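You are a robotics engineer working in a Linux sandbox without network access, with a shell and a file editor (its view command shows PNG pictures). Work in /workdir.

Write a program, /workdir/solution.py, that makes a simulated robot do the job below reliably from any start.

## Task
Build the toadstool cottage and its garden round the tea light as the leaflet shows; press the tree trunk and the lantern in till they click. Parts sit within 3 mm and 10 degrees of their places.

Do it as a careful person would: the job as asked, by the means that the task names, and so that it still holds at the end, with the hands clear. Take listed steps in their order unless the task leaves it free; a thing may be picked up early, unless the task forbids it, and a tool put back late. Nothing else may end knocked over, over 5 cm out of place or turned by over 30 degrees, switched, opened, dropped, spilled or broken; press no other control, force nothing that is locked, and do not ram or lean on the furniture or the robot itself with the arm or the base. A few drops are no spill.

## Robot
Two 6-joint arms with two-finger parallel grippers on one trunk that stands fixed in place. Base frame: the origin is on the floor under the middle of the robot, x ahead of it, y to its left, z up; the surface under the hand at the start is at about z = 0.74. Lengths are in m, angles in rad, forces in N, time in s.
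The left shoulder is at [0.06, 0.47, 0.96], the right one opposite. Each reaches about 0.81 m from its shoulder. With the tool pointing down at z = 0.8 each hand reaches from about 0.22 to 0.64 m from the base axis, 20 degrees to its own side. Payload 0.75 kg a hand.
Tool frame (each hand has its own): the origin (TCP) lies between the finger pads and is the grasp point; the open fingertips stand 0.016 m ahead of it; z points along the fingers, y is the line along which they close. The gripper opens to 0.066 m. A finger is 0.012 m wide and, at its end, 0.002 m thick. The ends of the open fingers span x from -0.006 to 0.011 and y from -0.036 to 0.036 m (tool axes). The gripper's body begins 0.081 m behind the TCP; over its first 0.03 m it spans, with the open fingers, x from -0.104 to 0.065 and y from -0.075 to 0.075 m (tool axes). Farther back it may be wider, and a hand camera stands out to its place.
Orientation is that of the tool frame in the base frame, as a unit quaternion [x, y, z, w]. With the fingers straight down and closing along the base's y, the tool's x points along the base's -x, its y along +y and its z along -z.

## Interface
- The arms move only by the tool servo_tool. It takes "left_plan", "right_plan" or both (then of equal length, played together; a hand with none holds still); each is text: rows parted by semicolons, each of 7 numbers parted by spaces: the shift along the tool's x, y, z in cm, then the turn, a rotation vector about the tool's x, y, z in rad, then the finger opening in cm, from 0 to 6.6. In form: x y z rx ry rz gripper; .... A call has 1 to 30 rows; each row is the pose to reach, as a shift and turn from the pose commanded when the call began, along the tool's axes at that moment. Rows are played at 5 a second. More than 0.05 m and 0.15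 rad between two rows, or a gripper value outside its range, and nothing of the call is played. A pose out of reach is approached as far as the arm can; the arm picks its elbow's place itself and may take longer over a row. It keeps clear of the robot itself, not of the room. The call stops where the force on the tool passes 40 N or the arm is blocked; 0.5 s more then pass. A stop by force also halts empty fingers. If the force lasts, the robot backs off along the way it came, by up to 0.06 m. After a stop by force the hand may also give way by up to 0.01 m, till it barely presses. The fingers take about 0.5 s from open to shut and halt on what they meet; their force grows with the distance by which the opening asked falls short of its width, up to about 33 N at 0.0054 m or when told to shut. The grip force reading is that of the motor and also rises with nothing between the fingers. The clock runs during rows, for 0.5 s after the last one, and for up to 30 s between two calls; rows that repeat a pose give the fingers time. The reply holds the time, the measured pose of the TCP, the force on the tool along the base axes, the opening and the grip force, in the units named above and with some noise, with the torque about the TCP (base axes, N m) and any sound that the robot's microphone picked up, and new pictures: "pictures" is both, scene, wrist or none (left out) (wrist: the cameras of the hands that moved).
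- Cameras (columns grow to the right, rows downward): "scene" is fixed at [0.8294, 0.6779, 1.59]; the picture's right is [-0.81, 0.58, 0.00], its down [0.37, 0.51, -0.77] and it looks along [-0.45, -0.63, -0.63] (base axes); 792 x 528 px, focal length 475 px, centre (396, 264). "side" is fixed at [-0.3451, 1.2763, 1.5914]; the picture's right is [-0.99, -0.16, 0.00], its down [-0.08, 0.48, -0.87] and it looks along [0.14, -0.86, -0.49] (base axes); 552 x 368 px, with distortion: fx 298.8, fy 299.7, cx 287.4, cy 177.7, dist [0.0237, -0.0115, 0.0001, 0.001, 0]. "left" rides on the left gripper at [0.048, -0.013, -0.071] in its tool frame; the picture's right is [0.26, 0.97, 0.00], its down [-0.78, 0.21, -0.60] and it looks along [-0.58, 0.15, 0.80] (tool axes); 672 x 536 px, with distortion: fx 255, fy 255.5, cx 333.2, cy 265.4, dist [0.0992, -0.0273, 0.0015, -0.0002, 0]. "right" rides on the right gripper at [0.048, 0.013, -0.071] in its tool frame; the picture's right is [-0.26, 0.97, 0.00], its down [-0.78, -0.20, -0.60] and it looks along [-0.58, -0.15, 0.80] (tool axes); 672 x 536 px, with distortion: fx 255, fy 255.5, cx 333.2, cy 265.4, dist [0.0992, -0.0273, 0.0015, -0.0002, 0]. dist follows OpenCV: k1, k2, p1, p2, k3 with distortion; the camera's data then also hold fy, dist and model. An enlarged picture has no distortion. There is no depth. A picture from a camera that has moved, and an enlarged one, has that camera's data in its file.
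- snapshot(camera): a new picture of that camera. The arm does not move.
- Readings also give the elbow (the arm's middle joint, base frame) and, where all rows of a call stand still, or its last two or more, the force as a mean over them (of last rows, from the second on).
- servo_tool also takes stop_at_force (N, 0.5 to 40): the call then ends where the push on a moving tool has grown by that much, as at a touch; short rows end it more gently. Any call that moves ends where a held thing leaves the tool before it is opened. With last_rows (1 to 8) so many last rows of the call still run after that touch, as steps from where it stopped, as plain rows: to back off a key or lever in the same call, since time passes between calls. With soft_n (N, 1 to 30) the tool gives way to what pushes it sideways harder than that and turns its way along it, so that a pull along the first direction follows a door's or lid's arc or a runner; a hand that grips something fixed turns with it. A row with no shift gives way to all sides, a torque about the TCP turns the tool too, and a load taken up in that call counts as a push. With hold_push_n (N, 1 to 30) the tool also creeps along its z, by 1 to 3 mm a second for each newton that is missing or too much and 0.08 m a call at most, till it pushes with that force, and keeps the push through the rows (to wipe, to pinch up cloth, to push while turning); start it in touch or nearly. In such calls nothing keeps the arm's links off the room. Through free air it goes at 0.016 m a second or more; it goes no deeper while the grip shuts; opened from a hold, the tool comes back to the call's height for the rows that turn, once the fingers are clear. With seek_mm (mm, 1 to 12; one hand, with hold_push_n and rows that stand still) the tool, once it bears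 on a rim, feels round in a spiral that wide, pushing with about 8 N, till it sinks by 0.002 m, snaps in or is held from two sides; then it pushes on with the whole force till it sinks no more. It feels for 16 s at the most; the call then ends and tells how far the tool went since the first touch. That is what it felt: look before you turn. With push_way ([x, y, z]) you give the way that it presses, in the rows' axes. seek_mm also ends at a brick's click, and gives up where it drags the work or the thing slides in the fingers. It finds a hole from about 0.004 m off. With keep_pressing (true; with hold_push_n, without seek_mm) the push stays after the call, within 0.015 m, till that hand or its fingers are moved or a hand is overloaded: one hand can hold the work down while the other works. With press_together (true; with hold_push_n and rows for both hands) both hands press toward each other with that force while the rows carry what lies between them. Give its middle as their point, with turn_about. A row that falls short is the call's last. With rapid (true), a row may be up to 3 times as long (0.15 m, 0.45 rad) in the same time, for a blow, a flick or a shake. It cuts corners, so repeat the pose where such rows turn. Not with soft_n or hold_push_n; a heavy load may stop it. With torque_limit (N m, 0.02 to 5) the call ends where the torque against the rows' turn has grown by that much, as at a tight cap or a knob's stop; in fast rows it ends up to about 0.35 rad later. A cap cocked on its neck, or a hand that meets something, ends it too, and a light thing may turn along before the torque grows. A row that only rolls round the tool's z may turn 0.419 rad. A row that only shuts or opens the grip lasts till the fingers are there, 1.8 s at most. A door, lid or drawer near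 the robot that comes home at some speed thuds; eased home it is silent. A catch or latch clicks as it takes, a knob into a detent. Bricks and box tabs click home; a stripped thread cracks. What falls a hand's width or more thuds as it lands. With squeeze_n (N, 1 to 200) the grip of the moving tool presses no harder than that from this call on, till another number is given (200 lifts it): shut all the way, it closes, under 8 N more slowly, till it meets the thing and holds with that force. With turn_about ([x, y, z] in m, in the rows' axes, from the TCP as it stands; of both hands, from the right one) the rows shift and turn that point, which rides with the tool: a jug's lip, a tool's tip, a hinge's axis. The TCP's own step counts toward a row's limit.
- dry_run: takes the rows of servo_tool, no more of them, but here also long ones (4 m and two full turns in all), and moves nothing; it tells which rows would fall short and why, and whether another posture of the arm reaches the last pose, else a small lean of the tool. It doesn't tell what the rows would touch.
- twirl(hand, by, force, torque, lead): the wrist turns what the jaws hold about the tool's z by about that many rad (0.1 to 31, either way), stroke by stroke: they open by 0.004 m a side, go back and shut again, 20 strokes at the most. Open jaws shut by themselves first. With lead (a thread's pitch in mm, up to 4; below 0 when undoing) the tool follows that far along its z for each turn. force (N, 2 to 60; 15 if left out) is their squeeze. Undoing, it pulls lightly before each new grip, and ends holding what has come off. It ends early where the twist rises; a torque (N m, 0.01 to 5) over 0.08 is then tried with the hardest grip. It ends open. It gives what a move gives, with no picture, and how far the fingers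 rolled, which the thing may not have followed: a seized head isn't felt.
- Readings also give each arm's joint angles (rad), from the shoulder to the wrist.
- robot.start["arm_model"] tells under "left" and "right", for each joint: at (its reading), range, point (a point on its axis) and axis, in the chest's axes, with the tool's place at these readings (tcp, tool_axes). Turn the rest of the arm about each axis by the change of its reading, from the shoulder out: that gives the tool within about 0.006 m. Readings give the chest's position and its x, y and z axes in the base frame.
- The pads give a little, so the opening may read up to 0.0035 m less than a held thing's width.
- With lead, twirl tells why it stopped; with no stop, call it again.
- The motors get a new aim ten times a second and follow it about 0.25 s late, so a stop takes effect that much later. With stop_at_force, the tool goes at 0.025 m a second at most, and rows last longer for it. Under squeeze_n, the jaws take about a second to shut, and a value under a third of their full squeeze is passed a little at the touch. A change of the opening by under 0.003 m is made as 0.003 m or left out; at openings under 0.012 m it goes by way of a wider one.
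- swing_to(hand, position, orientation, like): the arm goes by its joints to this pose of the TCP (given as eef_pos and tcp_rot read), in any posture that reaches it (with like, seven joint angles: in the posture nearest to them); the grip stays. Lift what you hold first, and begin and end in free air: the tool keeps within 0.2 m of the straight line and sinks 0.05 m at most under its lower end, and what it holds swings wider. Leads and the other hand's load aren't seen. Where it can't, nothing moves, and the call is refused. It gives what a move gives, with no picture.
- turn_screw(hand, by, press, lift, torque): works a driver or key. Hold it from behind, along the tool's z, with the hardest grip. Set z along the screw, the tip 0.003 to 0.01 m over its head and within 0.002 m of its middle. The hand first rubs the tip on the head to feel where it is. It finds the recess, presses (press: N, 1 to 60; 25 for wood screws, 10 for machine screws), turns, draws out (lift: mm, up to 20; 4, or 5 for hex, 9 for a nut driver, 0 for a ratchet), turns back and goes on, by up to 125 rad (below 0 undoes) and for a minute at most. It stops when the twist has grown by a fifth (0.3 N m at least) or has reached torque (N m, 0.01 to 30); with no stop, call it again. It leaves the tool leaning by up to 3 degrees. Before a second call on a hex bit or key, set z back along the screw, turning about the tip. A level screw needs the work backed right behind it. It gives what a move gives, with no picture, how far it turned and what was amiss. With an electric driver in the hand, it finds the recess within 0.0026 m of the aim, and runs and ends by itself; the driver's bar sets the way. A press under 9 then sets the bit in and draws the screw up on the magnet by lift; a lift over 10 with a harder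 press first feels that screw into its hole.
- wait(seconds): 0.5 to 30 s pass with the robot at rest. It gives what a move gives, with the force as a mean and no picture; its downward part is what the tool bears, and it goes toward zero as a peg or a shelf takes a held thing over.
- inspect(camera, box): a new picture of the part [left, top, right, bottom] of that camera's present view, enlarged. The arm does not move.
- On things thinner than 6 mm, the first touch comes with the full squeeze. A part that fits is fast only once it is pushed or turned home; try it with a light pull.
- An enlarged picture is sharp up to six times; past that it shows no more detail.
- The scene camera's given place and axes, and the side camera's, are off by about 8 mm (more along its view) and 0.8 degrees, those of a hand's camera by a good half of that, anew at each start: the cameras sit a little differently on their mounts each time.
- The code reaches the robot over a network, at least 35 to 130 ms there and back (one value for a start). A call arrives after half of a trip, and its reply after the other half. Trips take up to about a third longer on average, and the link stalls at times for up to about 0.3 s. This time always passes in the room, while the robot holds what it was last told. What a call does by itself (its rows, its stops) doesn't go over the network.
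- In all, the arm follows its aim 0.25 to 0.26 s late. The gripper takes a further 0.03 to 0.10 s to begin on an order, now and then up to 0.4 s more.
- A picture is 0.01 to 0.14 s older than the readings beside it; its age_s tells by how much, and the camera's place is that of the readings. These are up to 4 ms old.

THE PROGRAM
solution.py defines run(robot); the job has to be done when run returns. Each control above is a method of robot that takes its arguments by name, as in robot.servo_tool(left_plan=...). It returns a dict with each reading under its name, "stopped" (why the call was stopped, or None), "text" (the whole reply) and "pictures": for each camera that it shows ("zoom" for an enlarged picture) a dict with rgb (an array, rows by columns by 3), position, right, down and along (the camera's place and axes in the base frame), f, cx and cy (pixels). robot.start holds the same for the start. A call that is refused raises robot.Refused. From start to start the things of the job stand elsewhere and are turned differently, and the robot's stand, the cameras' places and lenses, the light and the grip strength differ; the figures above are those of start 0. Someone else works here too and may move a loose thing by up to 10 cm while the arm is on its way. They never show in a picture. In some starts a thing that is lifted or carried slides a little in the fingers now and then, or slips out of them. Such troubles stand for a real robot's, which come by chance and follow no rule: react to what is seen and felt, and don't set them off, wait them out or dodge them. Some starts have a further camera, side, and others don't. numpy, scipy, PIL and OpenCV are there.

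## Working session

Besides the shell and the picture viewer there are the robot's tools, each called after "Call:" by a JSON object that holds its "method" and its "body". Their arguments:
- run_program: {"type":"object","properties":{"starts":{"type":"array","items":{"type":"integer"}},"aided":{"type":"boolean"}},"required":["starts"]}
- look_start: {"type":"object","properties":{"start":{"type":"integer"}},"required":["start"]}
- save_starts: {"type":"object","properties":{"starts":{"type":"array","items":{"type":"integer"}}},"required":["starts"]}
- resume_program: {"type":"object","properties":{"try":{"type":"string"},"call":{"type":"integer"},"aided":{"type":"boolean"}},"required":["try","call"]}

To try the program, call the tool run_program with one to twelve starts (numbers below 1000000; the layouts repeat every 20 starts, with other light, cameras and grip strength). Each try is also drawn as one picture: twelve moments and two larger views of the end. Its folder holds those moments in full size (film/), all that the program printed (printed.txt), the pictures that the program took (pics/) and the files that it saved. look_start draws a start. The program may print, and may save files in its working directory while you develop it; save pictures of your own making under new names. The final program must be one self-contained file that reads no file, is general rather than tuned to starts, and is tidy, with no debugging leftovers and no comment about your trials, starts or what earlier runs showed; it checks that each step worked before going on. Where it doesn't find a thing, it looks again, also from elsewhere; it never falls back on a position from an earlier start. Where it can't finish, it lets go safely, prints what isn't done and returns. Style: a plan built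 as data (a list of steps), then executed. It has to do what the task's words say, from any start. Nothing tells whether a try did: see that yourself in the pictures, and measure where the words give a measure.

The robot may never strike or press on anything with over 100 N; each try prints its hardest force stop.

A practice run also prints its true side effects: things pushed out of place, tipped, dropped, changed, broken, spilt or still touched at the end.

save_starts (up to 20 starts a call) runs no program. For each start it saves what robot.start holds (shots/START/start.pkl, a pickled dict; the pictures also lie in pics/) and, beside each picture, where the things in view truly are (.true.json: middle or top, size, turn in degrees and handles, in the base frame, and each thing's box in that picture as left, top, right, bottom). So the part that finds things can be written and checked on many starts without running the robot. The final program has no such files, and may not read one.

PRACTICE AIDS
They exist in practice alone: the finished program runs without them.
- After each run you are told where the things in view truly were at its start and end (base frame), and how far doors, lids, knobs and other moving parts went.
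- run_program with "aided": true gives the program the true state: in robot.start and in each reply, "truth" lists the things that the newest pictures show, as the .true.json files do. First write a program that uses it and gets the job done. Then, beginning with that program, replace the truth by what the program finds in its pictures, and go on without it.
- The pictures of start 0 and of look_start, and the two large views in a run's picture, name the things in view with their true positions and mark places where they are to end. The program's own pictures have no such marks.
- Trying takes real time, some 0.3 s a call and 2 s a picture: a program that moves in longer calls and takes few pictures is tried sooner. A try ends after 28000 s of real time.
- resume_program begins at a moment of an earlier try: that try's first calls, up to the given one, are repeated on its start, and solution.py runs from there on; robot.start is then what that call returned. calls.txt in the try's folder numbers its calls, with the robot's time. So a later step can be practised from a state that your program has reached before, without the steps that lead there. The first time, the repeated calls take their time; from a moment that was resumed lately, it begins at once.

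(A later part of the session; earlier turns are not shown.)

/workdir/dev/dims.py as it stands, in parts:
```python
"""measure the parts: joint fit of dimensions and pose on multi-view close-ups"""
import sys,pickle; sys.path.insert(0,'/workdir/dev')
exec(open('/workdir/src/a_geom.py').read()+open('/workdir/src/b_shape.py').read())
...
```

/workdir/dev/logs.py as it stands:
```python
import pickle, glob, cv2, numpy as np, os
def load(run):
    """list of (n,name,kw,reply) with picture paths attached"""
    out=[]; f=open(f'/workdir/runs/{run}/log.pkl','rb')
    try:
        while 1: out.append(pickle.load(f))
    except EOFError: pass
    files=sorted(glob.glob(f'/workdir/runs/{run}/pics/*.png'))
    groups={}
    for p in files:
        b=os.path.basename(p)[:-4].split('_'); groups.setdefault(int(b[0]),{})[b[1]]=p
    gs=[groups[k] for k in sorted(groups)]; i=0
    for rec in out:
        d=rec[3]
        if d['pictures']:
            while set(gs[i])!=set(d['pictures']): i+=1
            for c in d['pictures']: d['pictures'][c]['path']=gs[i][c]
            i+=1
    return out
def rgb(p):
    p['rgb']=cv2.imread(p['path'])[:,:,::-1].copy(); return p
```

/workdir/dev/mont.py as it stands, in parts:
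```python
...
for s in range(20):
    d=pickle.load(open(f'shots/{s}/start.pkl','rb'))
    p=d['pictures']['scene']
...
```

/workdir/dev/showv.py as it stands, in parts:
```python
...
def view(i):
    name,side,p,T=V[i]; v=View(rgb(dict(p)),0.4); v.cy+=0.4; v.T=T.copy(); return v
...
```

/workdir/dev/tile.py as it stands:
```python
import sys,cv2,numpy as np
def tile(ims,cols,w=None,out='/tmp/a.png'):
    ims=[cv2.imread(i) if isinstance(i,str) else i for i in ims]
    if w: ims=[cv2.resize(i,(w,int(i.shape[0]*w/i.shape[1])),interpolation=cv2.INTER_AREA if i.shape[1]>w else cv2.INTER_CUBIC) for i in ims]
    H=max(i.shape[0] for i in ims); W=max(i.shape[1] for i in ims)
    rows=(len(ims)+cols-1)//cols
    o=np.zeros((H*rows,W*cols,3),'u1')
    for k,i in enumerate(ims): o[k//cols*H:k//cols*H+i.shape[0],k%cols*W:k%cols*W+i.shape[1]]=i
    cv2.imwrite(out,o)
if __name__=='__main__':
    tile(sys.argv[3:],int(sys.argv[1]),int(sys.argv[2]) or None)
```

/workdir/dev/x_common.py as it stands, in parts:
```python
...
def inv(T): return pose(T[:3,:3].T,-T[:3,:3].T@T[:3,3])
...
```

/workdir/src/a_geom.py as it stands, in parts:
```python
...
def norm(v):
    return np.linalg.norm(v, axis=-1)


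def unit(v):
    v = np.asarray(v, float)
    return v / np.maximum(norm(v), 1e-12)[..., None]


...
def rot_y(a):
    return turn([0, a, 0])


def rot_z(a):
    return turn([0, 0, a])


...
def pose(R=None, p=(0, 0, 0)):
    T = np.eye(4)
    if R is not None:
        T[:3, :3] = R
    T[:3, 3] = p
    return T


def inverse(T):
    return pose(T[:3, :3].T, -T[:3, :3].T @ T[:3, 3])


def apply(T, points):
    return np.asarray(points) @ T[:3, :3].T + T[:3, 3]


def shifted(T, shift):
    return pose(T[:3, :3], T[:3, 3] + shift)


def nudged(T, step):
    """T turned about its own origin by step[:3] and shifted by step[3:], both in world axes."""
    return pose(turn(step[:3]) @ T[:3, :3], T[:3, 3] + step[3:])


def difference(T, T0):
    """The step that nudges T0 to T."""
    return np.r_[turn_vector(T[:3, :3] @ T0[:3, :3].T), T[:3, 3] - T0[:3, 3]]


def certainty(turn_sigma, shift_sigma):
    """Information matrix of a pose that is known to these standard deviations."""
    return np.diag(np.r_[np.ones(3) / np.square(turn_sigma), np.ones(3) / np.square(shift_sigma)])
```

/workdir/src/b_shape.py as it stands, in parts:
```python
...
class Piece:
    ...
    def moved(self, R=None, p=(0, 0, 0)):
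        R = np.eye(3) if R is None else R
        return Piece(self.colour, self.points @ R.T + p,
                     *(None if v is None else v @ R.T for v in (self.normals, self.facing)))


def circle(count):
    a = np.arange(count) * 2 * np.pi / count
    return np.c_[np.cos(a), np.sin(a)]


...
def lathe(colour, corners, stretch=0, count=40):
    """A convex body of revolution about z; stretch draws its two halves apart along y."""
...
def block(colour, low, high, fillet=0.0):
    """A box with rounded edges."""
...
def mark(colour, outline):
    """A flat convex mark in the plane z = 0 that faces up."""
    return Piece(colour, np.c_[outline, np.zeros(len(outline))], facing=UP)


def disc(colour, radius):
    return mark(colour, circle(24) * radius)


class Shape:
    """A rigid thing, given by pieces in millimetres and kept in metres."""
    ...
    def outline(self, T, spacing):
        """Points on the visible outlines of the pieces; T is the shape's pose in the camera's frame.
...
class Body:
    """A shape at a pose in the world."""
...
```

View /tmp/a.png

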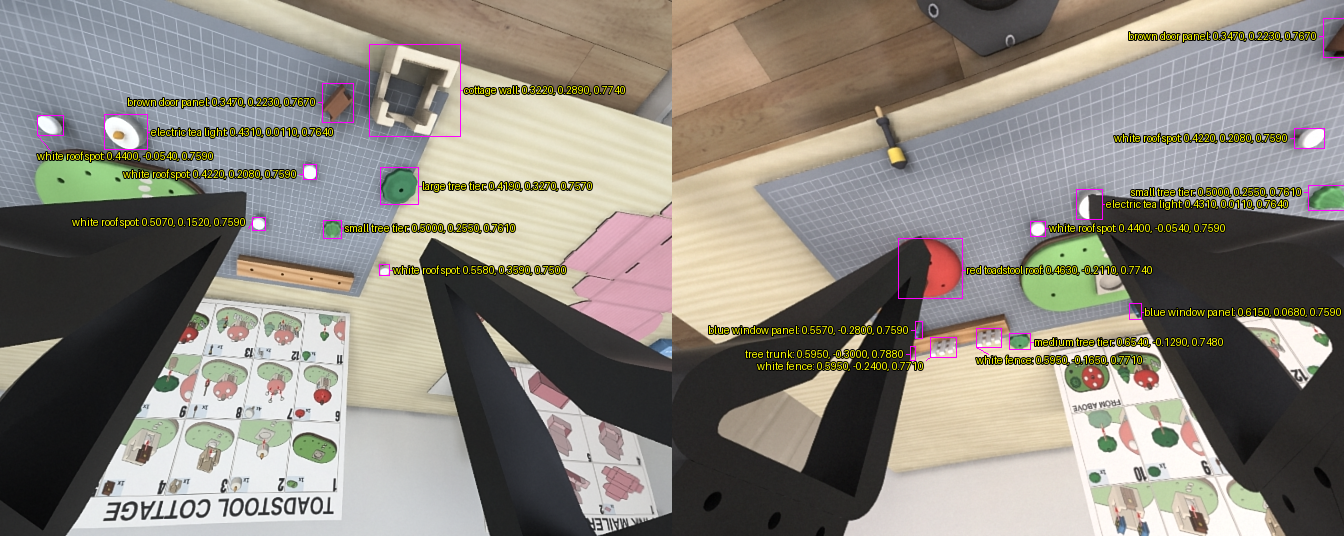

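```bash
cd /workdir && python - <<'E'
import sys,pickle,cv2,numpy as np; sys.path.insert(0,'dev')
from tile import tile
ims=[]
for s in range(20):
    d=pickle.load(open(f'shots/{s}/start.pkl','rb'))
    im=d['pictures']['left' if s%2 else 'right']['rgb'][:300,:,::-1].copy(); cv2.putText(im,str(s),(5,30),0,1,(0,0,255),2); ims.append(im)
tile(ims,4,400)
from logs import *
L=load('007_start0')
for n,name,kw,d,dt in L[1:12]:
    print(n,name,{k:v for k,v in kw.items() if 'plan' not in k})
    for c,p in d['pictures'].items(): print('   ',c,{k:(np.round(v,5).tolist() if not isinstance(v,str) and v is not None else v) for k,v in p.items()})
print(L[2][3]['text']); print(L[2][3].keys())
E
```

```text
1 servo_tool {}
2 servo_tool {'pictures': 'wrist'}
    left {'position': [0.4558, 0.2229, 0.9395], 'right': [-0.1067, 0.9643, -0.2424], 'down': [-0.231, 0.213, 0.9494], 'along': [0.967, 0.1574, 0.2001], 'f': 255.0, 'cx': 333.2, 'cy': 265.4, 'fy': 255.5, 'dist': [0.0992, -0.0273, 0.0015, -0.0002, 0.0], 'model': 'radial', 'age_s': 0.046, 'path': '/workdir/runs/007_start0/pics/002_left.png'}
3 inspect {'camera': 'left', 'box': [190, 40, 340, 160]}
    zoom {'position': [0.4558, 0.2229, 0.9394], 'right': [-0.1067, 0.9643, -0.2423], 'down': [-0.231, 0.213, 0.9494], 'along': [0.967, 0.1574, 0.2001], 'f': 1185.1, 'cx': 640.7, 'cy': 1001.2, 'age_s': 0.04, 'path': '/workdir/runs/007_start0/pics/004_zoom.png'}
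4 inspect {'camera': 'left', 'box': [320, 40, 470, 160]}
    zoom {'position': [0.4558, 0.223, 0.9394], 'right': [-0.1067, 0.9643, -0.2423], 'down': [-0.231, 0.2129, 0.9494], 'along': [0.967, 0.1574, 0.2001], 'f': 1181.4, 'cx': 60.1, 'cy': 999.4, 'age_s': 0.043, 'path': '/workdir/runs/007_start0/pics/005_zoom.png'}
5 inspect {'camera': 'left', 'box': [190, 140, 340, 260]}
    zoom {'position': [0.4558, 0.223, 0.9394], 'right': [-0.1068, 0.9643, -0.2423], 'down': [-0.2309, 0.2129, 0.9494], 'along': [0.9671, 0.1574, 0.2], 'f': 1167.4, 'cx': 639.4, 'cy': 562.1, 'age_s': 0.037, 'path': '/workdir/runs/007_start0/pics/006_zoom.png'}
6 inspect {'camera': 'left', 'box': [320, 140, 470, 260]}
    zoom {'position': [0.4558, 0.223, 0.9394], 'right': [-0.1068, 0.9643, -0.2422], 'down': [-0.2309, 0.2129, 0.9494], 'along': [0.9671, 0.1573, 0.2], 'f': 1167.4, 'cx': 60.5, 'cy': 562.1, 'age_s': 0.03, 'path': '/workdir/runs/007_start0/pics/007_zoom.png'}
7 servo_tool {'pictures': 'wrist'}
    left {'position': [0.4534, 0.0673, 0.9358], 'right': [-0.0994, 0.9673, -0.2336], 'down': [-0.228, 0.2063, 0.9515], 'along': [0.9686, 0.1478, 0.2], 'f': 255.0, 'cx': 333.2, 'cy': 265.4, 'fy': 255.5, 'dist': [0.0992, -0.0273, 0.0015, -0.0002, 0.0], 'model': 'radial', 'age_s': 0.018, 'path': '/workdir/runs/007_start0/pics/008_left.png'}
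8 inspect {'camera': 'left', 'box': [190, 40, 340, 160]}
    zoom {'position': [0.4534, 0.0673, 0.9358], 'right': [-0.0994, 0.9673, -0.2336], 'down': [-0.228, 0.2063, 0.9515], 'along': [0.9686, 0.1478, 0.2], 'f': 1185.1, 'cx': 640.7, 'cy': 1001.2, 'age_s': 0.045, 'path': '/workdir/runs/007_start0/pics/009_zoom.png'}
9 inspect {'camera': 'left', 'box': [320, 40, 470, 160]}
    zoom {'position': [0.4534, 0.0673, 0.9359], 'right': [-0.0994, 0.9673, -0.2336], 'down': [-0.228, 0.2063, 0.9515], 'along': [0.9686, 0.1479, 0.2], 'f': 1181.4, 'cx': 60.1, 'cy': 999.4, 'age_s': 0.038, 'path': '/workdir/runs/007_start0/pics/010_zoom.png'}
10 inspect {'camera': 'left', 'box': [190, 140, 340, 260]}
    zoom {'position': [0.4535, 0.0673, 0.9359], 'right': [-0.0994, 0.9673, -0.2336], 'down': [-0.228, 0.2064, 0.9515], 'along': [0.9686, 0.1479, 0.2001], 'f': 1167.4, 'cx': 639.4, 'cy': 562.1, 'age_s': 0.042, 'path': '/workdir/runs/007_start0/pics/011_zoom.png'}
11 inspect {'camera': 'left', 'box': [320, 140, 470, 260]}
    zoom {'position': [0.4535, 0.0673, 0.9359], 'right': [-0.0994, 0.9673, -0.2336], 'down': [-0.2281, 0.2064, 0.9515], 'along': [0.9686, 0.1479, 0.2001], 'f': 1167.4, 'cx': 60.5, 'cy': 562.1, 'age_s': 0.035, 'path': '/workdir/runs/007_start0/pics/012_zoom.png'}
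clock: 8.0
left_eef_pos: [0.5398, 0.2365, 0.9546]
left_tcp_rot: [-0.004, 0.839, -0.003, 0.545]
left_ft_force: [-0.8, -0.6, 1.2]
left_mean force: [-0.15, -0.83, 1.63]
left_ft_torque: [0.02, -0.04, 0.12]
left_opening: 0.0661
left_gripper_force: 0.0
left_joint angles: [0.665, 0.307, 0.0, 1.957, -1.824, 0.621, 2.197]
left_elbow: [0.1758, 0.3791, 1.228]
right_eef_pos: [0.3608, -0.4495, 1.0467]
right_tcp_rot: [0.0, 0.999, 0.007, 0.044]
right_ft_force: [3.1, 0.0, 0.8]
right_mean force: [2.76, -0.07, 1.23]
right_ft_torque: [0.0, 0.11, -0.02]
right_opening: 0.0661
right_gripper_force: 0.0
right_joint angles: [0.063, -0.248, 0.0, 1.885, 0.009, 1.415, 0.061]
right_elbow: [0.044, -0.471, 1.265]
left joints allow a turn about the tool's z of: [5.236, -0.873]
chest position: [0.0001, -0.0002, 0.96]
chest axes: [[1.0, 0.0, 0.0], [0.0, 1.0, 0.0], [0.0, 0.0, 1.0]]
dict_keys(['stopped', 'text', 'clock', 'left_eef_pos', 'left_tcp_rot', 'left_ft_force', 'left_mean force', 'left_ft_torque', 'left_opening', 'left_gripper_force', 'left_joint angles', 'left_elbow', 'right_eef_pos', 'right_tcp_rot', 'right_ft_force', 'right_mean force', 'right_ft_torque', 'right_opening', 'right_gripper_force', 'right_joint angles', 'right_elbow', "left joints allow a turn about the tool's z of", 'chest position', 'chest axes', 'pictures'])
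```

View /tmp/a.png

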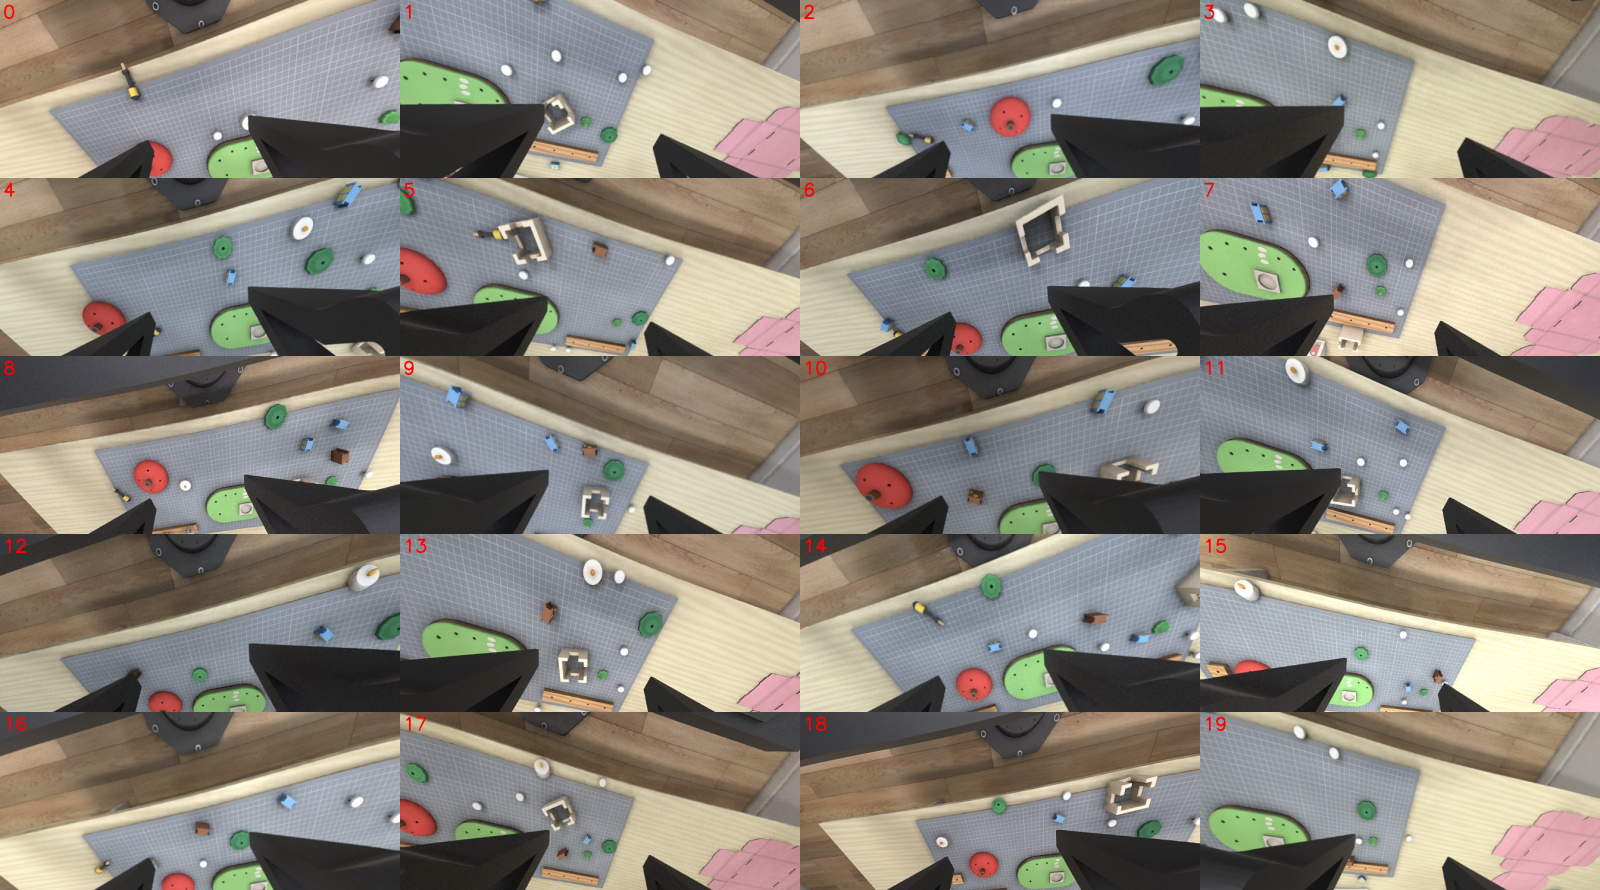

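```bash
cd /workdir && cat > src/c_view.py <<'E'

# ---------------------------------------------------------------- pictures
# The world frame lies in the top of the cutting mat, along the lines of its grid.

CELL = 10 * MM


def given_pose(picture):
    axes = np.array([picture["right"], picture["down"], picture["along"]]).T
    return pose(Rotation.from_matrix(axes).as_matrix(), picture["position"])


class View:
    """A picture and the pose T of its camera."""

    def __init__(self, picture, T):
        self.rgb, self.T = picture["rgb"], T
        self.size = np.array(self.rgb.shape[1::-1])
        self.lens = picture.get("dist")
        self.focal = np.array([picture["f"], picture.get("fy", picture["f"])])
        self.middle = np.array([picture["cx"], picture["cy"]]) - ((0.4, 0.0) if self.lens is None else 0.4)
        self.balance = np.ones(3)       # gains that bring the mat to its usual colour
        self.screens = []               # bodies that hide things in this picture alone: the robot's fingers

    @property
    def eye(self):
        return self.T[:3, 3]

    def pixels(self, seen):
        """Where points in the camera's frame show."""
        depth = np.maximum(seen[..., 2], 1e-4)
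        x, y = seen[..., 0] / depth, seen[..., 1] / depth
        if self.lens is not None:
            k1, k2, p1, p2, k3 = self.lens
            r2 = np.minimum(x * x + y * y, 3.2)
            k = 1 + r2 * (k1 + r2 * (k2 + r2 * k3))
            x, y = x * k + 2 * p1 * x * y + p2 * (r2 + 2 * x * x), y * k + p1 * (r2 + 2 * y * y) + 2 * p2 * x * y
        return np.clip(np.stack([x, y], -1) * self.focal + self.middle, -9999, 9999)

    def project(self, points):
        return self.pixels((points - self.eye) @ self.T[:3, :3])

    def shows(self, pixels, margin=2):
        return ((pixels >= margin) & (pixels <= self.size - 1 - margin)).all(-1)

    def rays(self, pixels):
        flat = (np.reshape(pixels, (-1, 2)) - self.middle) / self.focal
        if self.lens is not None:
            flat = cv2.undistortPointsIter(flat[:, None], np.eye(3), np.array(self.lens), None, None, (3, 30, 1e-7))[:, 0]
        return unit(np.c_[flat, np.ones(len(flat))] @ self.T[:3, :3].T)

    def on_level(self, pixels, z):
        rays = self.rays(pixels)
        return self.eye + rays * ((z - self.eye[2]) / np.minimum(rays[:, 2], -1e-3))[:, None]

    def level_map(self, xs, ys, z):
        """The pixel of each point of a level raster; rows follow xs and columns ys."""
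        R = self.T[:3, :3].astype(np.float32)
        seen = (np.float32(xs - self.eye[0])[:, None, None] * R[0] + np.float32(ys - self.eye[1])[:, None] * R[1]
                + np.float32(z - self.eye[2]) * R[2])
        return self.pixels(seen).astype(np.float32)


def sample(image, pixels, method=cv2.INTER_LINEAR):
    return cv2.remap(image, np.asarray(pixels, np.float32), None, method, borderMode=cv2.BORDER_REPLICATE)


# ---------------------------------------------------------------- where a camera is, from the grid of the mat

def grid_marks(view):
    """Points on the grid's lines as the view's present pose lays them out.

    Columns: x, y, the axis across the line, pixels per millimetre across it, the mat's colour beside it.
    """
    xs, ys = (view.eye[k] + np.arange(-0.45, 0.45, CELL) for k in (0, 1))
    coarse = view.level_map(xs, ys, 0)
    scale = np.maximum(norm(np.gradient(coarse, axis=0)), norm(np.gradient(coarse, axis=1))) / 10
    sharp = view.shows(coarse) & (scale > 0.6)
    sharp &= sample(view.rgb, coarse, cv2.INTER_NEAREST).sum(2) > 150
    if sharp.sum() < 4:
        return np.zeros((0, 7))
    step, i, j = 0.4 * MM, *np.nonzero(sharp)
    lines = [np.arange(v[k.min()] - CELL, v[k.max()] + CELL, step) for v, k in ((xs, i), (ys, j))]
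    image, shrink = view.rgb.astype(np.float32), np.median(scale[sharp]) * 0.4
    if shrink > 1.5:
        image = cv2.GaussianBlur(image, (0, 0), 0.35 * shrink)
    found = []
    for axis in (0, 1):
        across, along = lines[axis], lines[1 - axis][::2]
        pixels = view.level_map(across, along, 0) if axis == 0 else view.level_map(along, across, 0).swapaxes(0, 1)
        colour = cv2.GaussianBlur(sample(image, pixels, cv2.INTER_CUBIC), (0, 0), sigmaX=1.1, sigmaY=1.0)[:, ::3]
        pixels, along = pixels[:, ::3], along[::3]
        light = np.log(colour.sum(2).clip(30))
        middle, before, after, beside = light[6:-6], light[:-12], light[12:], (colour[:-12] + colour[12:]) / 2
        ridge, bend = middle - np.maximum(before, after), 2 * middle - light[4:-8] - light[8:-4]
        red, green, blue = np.moveaxis(beside, 2, 0)
        good = (ridge > 0.025) & (np.abs(before - after) < 0.8 * ridge) & view.shows(pixels[6:-6], 5)
        good &= (blue > 0.97 * red) & (blue > 0.95 * green) & (blue < 1.6 * red) & (red + green + blue > 150)
        i, j = np.nonzero(good[1:-1] & (bend[1:-1] > bend[:-2]) & (bend[1:-1] >= bend[2:]))
        a, b, c = bend[i, j], bend[i + 1, j], bend[i + 2, j]
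        place = np.c_[across[i + 7] + step * 0.5 * (a - c) / (a - 2 * b + c - 1e-9), along[j]]
        tangent = unit(pixels[i + 7, np.minimum(j + 1, len(along) - 1)] - pixels[i + 7, np.maximum(j - 1, 0)])
        normal = pixels[i + 8, j] - pixels[i + 7, j]
        sharpness = np.abs(tangent[:, 0] * normal[:, 1] - tangent[:, 1] * normal[:, 0]) * MM / step
        marks = np.c_[place[:, ::1 - 2 * axis], np.full(len(i), axis), sharpness, beside[i + 1, j]]
        found.append(marks[sharpness > 0.55])
    marks = np.vstack(found)
    return marks[np.random.default_rng(0).permutation(len(marks))[:4000]]


def fit_grid(view, doubt):
    """The camera's pose from the grid, up to whole cells: (pose, information, the mat's colour), or None.

    The fit starts in the clearest patch and takes in marks as soon as it can tell which line they lie on.
    doubt gives the standard deviations of the view's present turn and height.
    """
    marks = grid_marks(view)
    axis, rows = marks[:, 2].astype(int), np.arange(len(marks))
    if min((axis == 0).sum(), (axis == 1).sum()) < 25:
        return None
    sights = np.c_[marks[:, :2], np.zeros(len(marks))] - view.eye
    noise = np.hypot(0.06 * MM, 0.2 * MM / marks[:, 3])
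    patch = np.unique(np.floor(marks[:, :2] / 0.03), axis=0, return_inverse=True)[1].ravel()
    phase = np.zeros((patch.max() + 1, 2), complex)
    np.add.at(phase, (patch, axis), np.exp(2j * np.pi * marks[rows, axis] / CELL) * np.minimum(marks[:, 3], 1.5))
    prior, best = certainty(doubt[0], np.array([0.02, 0.02, doubt[1]])), None
    for seed in np.argsort(-np.abs(phase).min(1))[:4]:
        T = first = pose(p=view.eye - np.r_[np.angle(phase[seed]) / (2 * np.pi) * CELL, 0])
        spread = np.where(patch == seed, 0, 1.0)
        for round_ in range(14):
            rays = sights @ T[:3, :3].T
            reach = rays * (-T[2, 3] / rays[:, 2])[:, None]
            miss = (T[axis, 3] + reach[rows, axis] + CELL / 2) % CELL - CELL / 2
            slope = np.eye(3)[axis] - np.outer(rays[rows, axis] / rays[:, 2], UP)
            J = np.c_[np.cross(reach, slope), slope]
            if round_:
                spread = np.sum(J @ covariance * J, 1)
            loose = noise ** 2 + 4 * spread + (round_ < 4) * (1.2 * MM * 0.55 ** round_) ** 2
            weight = 0.2 * (spread < (0.6 * MM) ** 2) / noise ** 2 / (1 + miss ** 2 / (4 * loose)) ** 2
            information = J.T @ (J * weight[:, None])
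            covariance = np.linalg.inv(information + prior)
            step = -covariance @ (J.T @ (weight * miss) + prior @ difference(T, first))
            T = nudged(T, step)
            if round_ > 4 and np.abs(step[3:]).max() < 0.003 * MM:
                break
        fits = np.abs(miss) < 2.5 * noise + 0.1 * MM
        share = min(fits[axis == 0].mean(), fits[axis == 1].mean())
        if best is None or share > best[0]:
            best = share, T, information, np.median(marks[fits, 4:], axis=0) if fits.any() else None
        if share > 0.7:
            break
    share, T, information, colour = best
    cells = np.r_[np.round((view.eye - T[:3, 3])[:2] / CELL), 0]
    return (pose(T[:3, :3] @ view.T[:3, :3], T[:3, 3] + cells * CELL), information, colour) if share > 0.55 else None
E
cat > src/d_parts.py <<'E'

# ---------------------------------------------------------------- the kit, in millimetres from the middle of each foot

LAWN_TOP = 20.0
PLINTH = np.array([12.0, 24.0])
TREE_HOLE, LANTERN_HOLE = (20.0, -54.0), (-26.0, -62.0)
FENCE_PLACES = [((-34.0, 62.0), -28 * DEG), ((-42.0, -18.0), 0.0)]
SPOT_LEAN = 24 * DEG


def ring_of(piece, count):
    return [piece.moved(rot_z(2 * np.pi * k / count)) for k in range(count)]


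def hole(radius, x, y, z):
    return disc("dark", radius).moved(p=(x, y, z))


def base_shape():
    fence_holes = [np.r_[place, 0] + rot_z(yaw) @ [0, y, 0] for place, yaw in FENCE_PLACES for y in (-14, 14)]
    stones = [(-27, 24, 0.0), (-38, 22, 0.31), (-49, 25, -0.16)]
    return Shape([lathe("bark", [(61, 0, 0), (61, 8.6, 1)], 35, 64), lathe("lawn", [(58, 8, 0), (58, LAWN_TOP, 3.9)], 35, 64),
                  block("stone", (*(PLINTH - 20.3), 17), (*(PLINTH + 20.3), 26), 2)]
                 + [hole(2.32, x, y, 19.2) for x, y, _ in fence_holes]
                 + [hole(2.82, *place, 19.2) for place in (TREE_HOLE, LANTERN_HOLE)]
                 + [mark("stone", circle(24) * (4.1, 6.8)).moved(rot_z(yaw), (x, y, 20.4)) for x, y, yaw in stones])


def light_shape():
    return Shape([lathe("white", [(15, 0, 0.3), (15, 16.4, 0.7)]),
                  lathe("flame", [(2.14, 16.4, 0), (3.9, 22, 0), (2.85, 26.6, 0), (0.68, 31.1, 0)], count=16)])


def wall_shape():
    """The door's slot faces -x, the windows' slots face along y."""
    def side(slot, sill):
        return [block("cream", (21, -28.1, 0), (28.1, 28.1, sill), 1.5),
                block("cream", (21, slot, 0), (28.1, 28.1, 50), 1.5), block("cream", (21, -slot, 0), (28.1, -28.1, 50), 1.5)]
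    sides = [side(0, 50)[:1], side(10, 22), side(11.1, 6.4), side(10, 22)]
    return Shape([piece.moved(rot_z(k * 90 * DEG)) for k, pieces in enumerate(sides) for piece in pieces])


def panel(colour, half_width, core, height):
    """Two faces, square to x, with a groove between them for the wall."""
    face = block(colour, (4.05, -half_width, 0), (7, half_width, height), 1.1)
    return ring_of(face, 2) + [block(colour, (-4.5, -core, 0), (4.5, core, height), 0.4)]


def on_face(piece, y, z):
    return piece.moved(rot_y(90 * DEG) @ rot_z(90 * DEG), (7.3, y, z))


def door_shape():
    return Shape(panel("brown", 14, 10.4, 35.5) + [on_face(mark("yellow", circle(24) * (5, 4)), 0, 27)])


def window_shape():
    pane = mark("yellow", np.array([(-1, -1), (1, -1), (1, 1), (-1, 1)]) * (4.0, 3.0))
    panes = [piece for y in (-5.2, 5.2) for z in (6, 14.5) for piece in ring_of(on_face(pane, y, z), 2)]
    return Shape(panel("blue", 13, 9.4, 20.5) + panes)


def roof_shape():
    profile = [(45.4, 0), (46.1, 2.5), (45.45, 7), (43, 13), (38.1, 19), (31.5, 24), (23.4, 28), (7, 31)]
    return Shape([lathe("red", [(r, z, 0) for r, z in profile], count=56), lathe("brown", [(7.5, 30, 0), (7.5, 50, 0.8)], count=24)]
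                 + ring_of(disc("dark", 2.4).moved(rot_y(SPOT_LEAN), (26.5, 0, 25.6)), 4))


def peg(colour, radius, length):
    return lathe(colour, [(radius - 0.9, 0, 0), (radius, 1.3, 0), (radius, length, 0)], count=16)


def spot_shape():
    return Shape([peg("white", 1.96, 12), lathe("white", [(8.3, 11.75, 1.76), (8.3, 20.1, 2.98)], count=32)])


def trunk_shape():
    return Shape([peg("wood", 2.5, 11.5), lathe("bark", [(7.7, 11, 0.5), (6.7, 30.9, 0.5)], count=24),
                  lathe("wood", [(2, 30, 0), (2, 71.5, 0), (1.06, 72.8, 0)], count=16)])


def tier_shape(colour, skirt, cone, lobe, bore):
    """skirt: radius and height of the solid foot; lobe: how far the nine lobes reach, their radius and height."""
    reach, radius, height = lobe
    lobes = ring_of(lathe(colour, [(radius, 0, 1), (radius, height, 2.5)], count=16).moved(p=(reach - radius, 0, 0)), 9)
    pieces = [lathe(colour, [(skirt[0], 0, 1), (*skirt, 2)], count=27), lathe(colour, [(r, z, 0) for r, z in cone], count=27)]
    return Shape(pieces + lobes + ([hole(2.6, 0, 0, cone[-1][1] - 0.4)] if bore else []))


def fence_shape():
    """It runs along y."""
    posts = [block("white", (-3.57, y - 4.36, 9.3), (3.57, y + 4.36, 36.2), 2.7) for y in (-14, 0, 14)]
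    rails = [block("white", (-2, -19.95, z - 2.24), (2, 19.95, z + 2.24), 1) for z in (17.3, 27.4)]
    return Shape(posts + rails + [peg("white", 1.96, 10).moved(p=(0, y, 0)) for y in (-14, 14)])


def lantern_shape():
    return Shape([peg("wood", 2.5, 11.5), lathe("dark", [(6.07, 11.15, 0.5), (6.07, 16.3, 1.5)], count=24),
                  lathe("dark", [(3.2, 16, 0), (3.2, 38.5, 0)], count=16),
                  lathe("yellow", [(6.36, 38.1, 0.5), (6.97, 51.4, 0)], count=24),
                  lathe("dark", [(8.6, 51.4, 0.3), (2.6, 57.2, 0)], count=24)])


SHAPES = {
    "base": base_shape(), "tea light": light_shape(), "wall": wall_shape(), "door": door_shape(), "window": window_shape(),
    "roof": roof_shape(), "spot": spot_shape(), "trunk": trunk_shape(), "fence": fence_shape(), "lantern": lantern_shape(),
    "large tier": tier_shape("leaf", (22, 8), [(19, 8), (13.7, 14), (5, 16)], (23.4, 7.6, 8.2), True),
    "medium tier": tier_shape("leaf", (17, 8), [(14.5, 7), (11.2, 12), (5, 15)], (18.35, 5.25, 8.3), True),
    "small tier": tier_shape("leaf", (12.25, 6.2), [(11.4, 7), (6.52, 17), (2.8, 25)], (13.5, 3.7, 6.8), False),
}
E
cat > dev/lib.py <<'E'
"""loads the src modules into one namespace"""
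import glob,sys,os,pickle,json,time
sys.path.insert(0,'/workdir/dev')
for _f in sorted(glob.glob('/workdir/src/*.py')): exec(compile(open(_f).read(),_f,'exec'))
from tile import tile
import logs
np.set_printoptions(precision=2,suppress=True,linewidth=200)
KIND={'electric tea light':'tea light','cottage wall':'wall','brown door panel':'door','blue window panel':'window','red toadstool roof':'roof','white roof spot':'spot','large tree tier':'large tier','medium tree tier':'medium tier','small tree tier':'small tier','white fence':'fence','tree trunk':'trunk'}
def truth(start): return json.load(open(f'/workdir/shots/{start%20}/pics/000_scene.true.json'))['things']
def all_truth(start):
    out=[]
    for f in sorted(glob.glob(f'/workdir/shots/{start%20}/pics/*.true.json')):
        for t in json.load(open(f))['things']:
            if not any(o['name']==t['name'] and np.allclose(o['centre'],t['centre'],atol=2e-3) for o in out): out.append(t)
    return out
def origin(start):
    """base centre on the mat top, in the robot's frame"""
    t=[t for t in all_truth(start) if t['name']=='tree trunk'][0]['centre']
    return np.array([round(t[0]-0.12+0.05,3),round(t[1]+0.3,3),0.749])
def truth_pose(t,o):
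    k=KIND[t['name']]; yaw=t['yaw']*DEG+(np.pi/2 if k in('wall','door','window','fence') else 0)
    return k,pose(rot_z(yaw),np.r_[t['centre'][:2],t['foot_top_z'][0]]-o)
def upright(v,P,size,px=400):
    P=np.array(P,float); z=P-v.eye; d=norm(z); z/=d; x=np.cross(z,UP) if abs(z[2])<0.97 else np.cross(np.cross(z,[0,-1.,0]),z); x=unit(x); y=np.cross(z,x)
    w=View(dict(rgb=np.zeros((px,px,3),'u1'),f=px*d/size,cx=px/2,cy=px/2),pose(np.c_[x,y,z],v.eye))
    uv=np.stack(np.meshgrid(np.arange(px),np.arange(px)),-1).reshape(-1,2)
    w.rgb=sample(v.rgb,v.project(w.eye+w.rays(uv)).reshape(px,px,2),cv2.INTER_CUBIC); w.balance=v.balance; return w
def draw(v,bodies,im=None,col=(0,255,0),r=7,sp=5):
    im=v.rgb[:,:,::-1].copy() if im is None else im
    for b in bodies:
        P=b.shape.outline(inverse(v.T)@b.T,sp/v.focal[0])[0]
        for p in v.project(apply(b.T,P)): cv2.circle(im,tuple(np.int32(p*8)),r,col,-1,cv2.LINE_AA,3)
    return im
def closeups():
    V=pickle.load(open('/workdir/dev/V.pkl','rb')); o=origin(0)
    return [(n,side,View(logs.rgb(dict(p)),shifted(T,-o))) for n,side,p,T in V]
E
python - <<'E'
import sys; sys.path.insert(0,'/workdir/dev')
import time; t=time.time()
from lib import *
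print(time.time()-t)
C=closeups(); o=origin(0)
B=[Body(SHAPES[k],T) for k,T in (truth_pose(t,o) for t in all_truth(0))]
ims=[]
for i,(n,side,v) in enumerate(C):
    if n in('door','win'):
        b=min([b for b in B if b.shape is SHAPES['door' if n=='door' else 'window']],key=lambda b:norm(b.centre-v.eye))
        w=upright(v,b.centre,0.05 if n=='door' else 0.038,380); ims.append(draw(w,[b])); cv2.putText(ims[-1],str(i),(5,20),0,0.6,(0,0,255),2)
tile(ims,4)
E
```

```text
0.5381388664245605
```

View /tmp/a.png

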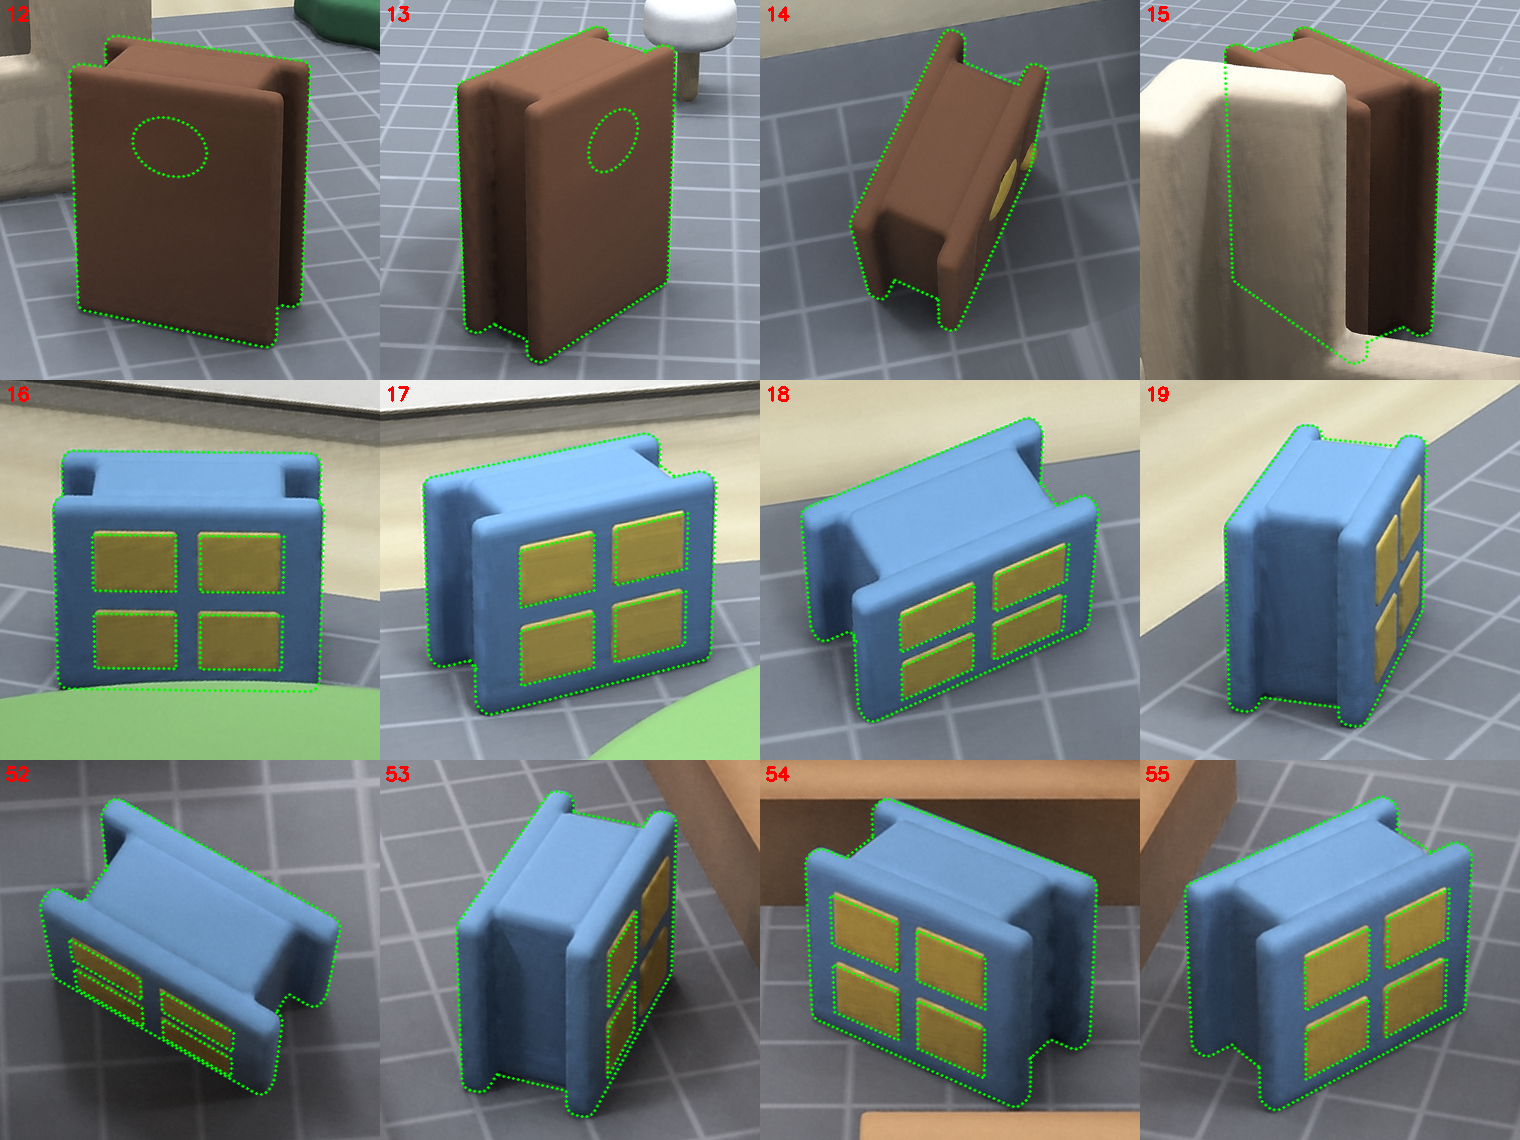

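```bash
cd /workdir && sed -i 's/peg("white", 1.96, 12)/peg("wood", 1.96, 12)/; s/peg("white", 1.96, 10)/peg("wood", 1.96, 10)/' src/d_parts.py && sed -i "s/yaw=t\['yaw'\]\*DEG+(np.pi\/2 if k in('wall','door','window','fence') else 0)/yaw=t['yaw']*DEG+(np.pi\/2 if k in('wall','window','fence') else -np.pi\/2 if k=='door' else 0)/" dev/lib.py && cat > dev/locshots.py <<'E'
from lib import *
out={}
for s in range(20):
    d=pickle.load(open(f'/workdir/shots/{s}/start.pkl','rb')); o=origin(s)
    for cam in ('left','right'):
        v=View(d['pictures'][cam],shifted(given_pose(d['pictures'][cam]),-o)); t=time.time()
        r=fit_grid(v,(0.06,0.01)); t=time.time()-t
        if r is None: print(s,cam,'none'); continue
        th=json.load(open(f'/workdir/shots/{s}/pics/000_{cam}.true.json'))['things']
        P=np.array([t['centre'] for t in th])-o; U=np.array([[(t['box'][0]+t['box'][2])/2,(t['box'][1]+t['box'][3])/2] for t in th])
        best=[]
        for i in range(-5,6):
            for j in range(-5,6):
                v.T=shifted(r[0],[i*.01,j*.01,0]); best.append((np.median(norm(v.project(P)-U)),i,j))
        e,i,j=min(best); out[s,cam]=(shifted(r[0],[i*.01,j*.01,0]),r[2]); print(s,cam,'%.1f px'%e,i,j,r[2],'%.2fs'%t,np.sqrt(np.diag(np.linalg.inv(r[1])))*1e3)
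pickle.dump(out,open('/workdir/dev/shots.pkl','wb'))
E
cd dev && python locshots.py
```

```text
Traceback (most recent call last):
  File "/workdir/dev/locshots.py", line 10, in <module>
    P=np.array([t['centre'] for t in th])-o; U=np.array([[(t['box'][0]+t['box'][2])/2,(t['box'][1]+t['box'][3])/2] for t in th])
                                                           ~^^^^^^^
KeyError: 'box'
```

```bash
cd /workdir/dev && sed -i "s/th=json.load(open(f'\/workdir\/shots\/{s}\/pics\/000_{cam}.true.json'))\['things'\]/th=[t for t in json.load(open(f'\/workdir\/shots\/{s}\/pics\/000_{cam}.true.json'))['things'] if 'box' in t]/" locshots.py && python locshots.py
```

```text
0 left 2.4 px 0 0 [143.24 152.32 165.05] 0.43s [0.26 0.49 0.12 0.17 0.1  0.08]
0 right 4.8 px 0 0 [152.96 154.77 163.99] 0.27s [0.16 0.41 0.08 0.12 0.07 0.05]
1 left 1.9 px 1 0 [140.73 148.04 159.12] 0.60s [0.35 0.78 0.11 0.28 0.14 0.09]
1 right 2.4 px 0 0 [153.73 157.73 165.76] 0.32s [0.23 0.48 0.08 0.18 0.1  0.05]
2 left 2.0 px -1 0 [143.64 149.62 156.  ] 0.32s [0.39 0.36 0.16 0.15 0.13 0.14]
2 right 3.0 px 0 0 [137.17 146.72 162.64] 0.29s [0.22 0.65 0.11 0.21 0.1  0.1 ]
3 left 1.9 px 1 0 [144.67 151.44 156.29] 0.26s [0.47 0.86 0.17 0.31 0.18 0.15]
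3 right 4.1 px 0 0 [140.97 145.79 154.93] 0.29s [0.21 0.5  0.09 0.16 0.09 0.06]
4 left 2.5 px 1 0 [148.77 162.09 176.41] 0.30s [0.36 0.57 0.13 0.17 0.11 0.1 ]
4 right 2.7 px 0 -1 [132.93 142.8  155.13] 0.30s [0.19 0.52 0.08 0.18 0.09 0.06]
5 left 2.2 px 0 -1 [141.14 146.89 156.02] 0.27s [0.28 0.48 0.12 0.17 0.13 0.08]
5 right 2.4 px 0 0 [143.17 149.58 157.57] 0.28s [0.24 0.47 0.1  0.17 0.11 0.07]
6 left 2.7 px 0 0 [130.5  143.36 158.55] 0.28s [0.31 0.51 0.12 0.21 0.13 0.12]
6 right 3.1 px 0 0 [124.58 132.69 145.08] 0.27s [0.17 0.47 0.08 0.14 0.07 0.05]
7 left 1.6 px 0 0 [141.99 145.06 154.51] 0.32s [0.33 0.49 0.11 0.19 0.13 0.08]
7 right 2.5 px -1 1 [135.52 139.78 148.03] 0.25s [0.24 0.55 0.1  0.22 0.11 0.08]
8 left 1.9 px -1 -1 [128.1  132.85 142.71] 0.31s [0.26 0.45 0.09 0.17 0.11 0.07]
8 right 1.8 px -1 -1 [143.99 147.8  157.81] 0.33s [0.23 0.55 0.1  0.23 0.11 0.08]
9 left 1.6 px 0 0 [139.73 147.6  160.75] 0.28s [0.28 0.53 0.14 0.18 0.11 0.09]
9 right 2.9 px 0 -1 [128.43 135.47 148.04] 0.33s [0.25 0.71 0.13 0.24 0.11 0.1 ]
10 left 1.4 px 0 0 [130.2  133.73 137.27] 0.32s [0.32 0.49 0.12 0.21 0.15 0.09]
10 right 2.6 px 0 0 [120.69 125.13 132.64] 0.28s [0.17 0.4  0.09 0.12 0.07 0.05]
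11 left 1.9 px 0 0 [133.43 139.84 149.76] 0.31s [0.31 0.55 0.11 0.21 0.12 0.09]
11 right 4.2 px 0 -1 [134.57 141.37 154.35] 0.28s [0.14 0.4  0.06 0.13 0.06 0.04]
12 left 1.8 px 0 0 [142.64 147.44 156.33] 0.28s [0.49 0.69 0.17 0.23 0.15 0.14]
12 right 3.3 px 1 0 [124.65 132.85 142.39] 0.28s [0.19 0.63 0.11 0.2  0.09 0.09]
13 left 1.7 px 0 0 [136.79 140.47 147.7 ] 0.35s [0.25 0.47 0.1  0.15 0.1  0.07]
13 right 2.5 px 0 0 [133.94 135.62 136.5 ] 0.25s [0.22 0.76 0.12 0.28 0.11 0.12]
14 left 2.1 px 0 0 [140.81 149.94 156.38] 0.30s [0.26 0.5  0.1  0.17 0.1  0.07]
14 right 2.9 px 0 0 [141.59 151.12 163.16] 0.28s [0.2  0.4  0.08 0.14 0.08 0.05]
15 left 1.5 px 0 0 [171.98 180.76 190.36] 0.32s [0.26 0.62 0.13 0.25 0.13 0.1 ]
15 right 2.7 px 1 -1 [146.67 146.93 149.6 ] 0.31s [0.31 0.77 0.13 0.29 0.14 0.11]
16 left 2.4 px 0 0 [127.94 138.93 152.73] 0.30s [0.55 0.61 0.17 0.21 0.17 0.15]
16 right 3.0 px -1 0 [156.71 163.82 174.  ] 0.35s [0.19 0.52 0.11 0.17 0.09 0.08]
17 left 1.8 px 0 0 [132.46 134.77 138.6 ] 0.29s [0.33 0.57 0.13 0.25 0.16 0.09]
17 right 3.3 px 1 -1 [140.79 141.49 146.79] 0.29s [0.25 0.65 0.13 0.21 0.1  0.09]
18 left 2.6 px 0 0 [132.88 142.93 152.46] 0.28s [0.23 0.45 0.09 0.15 0.08 0.05]
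18 right 2.4 px 0 -1 [138.14 140.75 148.74] 0.26s [0.27 0.87 0.13 0.35 0.13 0.13]
19 left 1.9 px 0 0 [148.52 154.53 159.6 ] 0.34s [0.38 0.62 0.14 0.25 0.17 0.11]
19 right 2.9 px 1 -1 [144.32 150.03 158.38] 0.32s [0.26 0.78 0.12 0.29 0.12 0.09]
```

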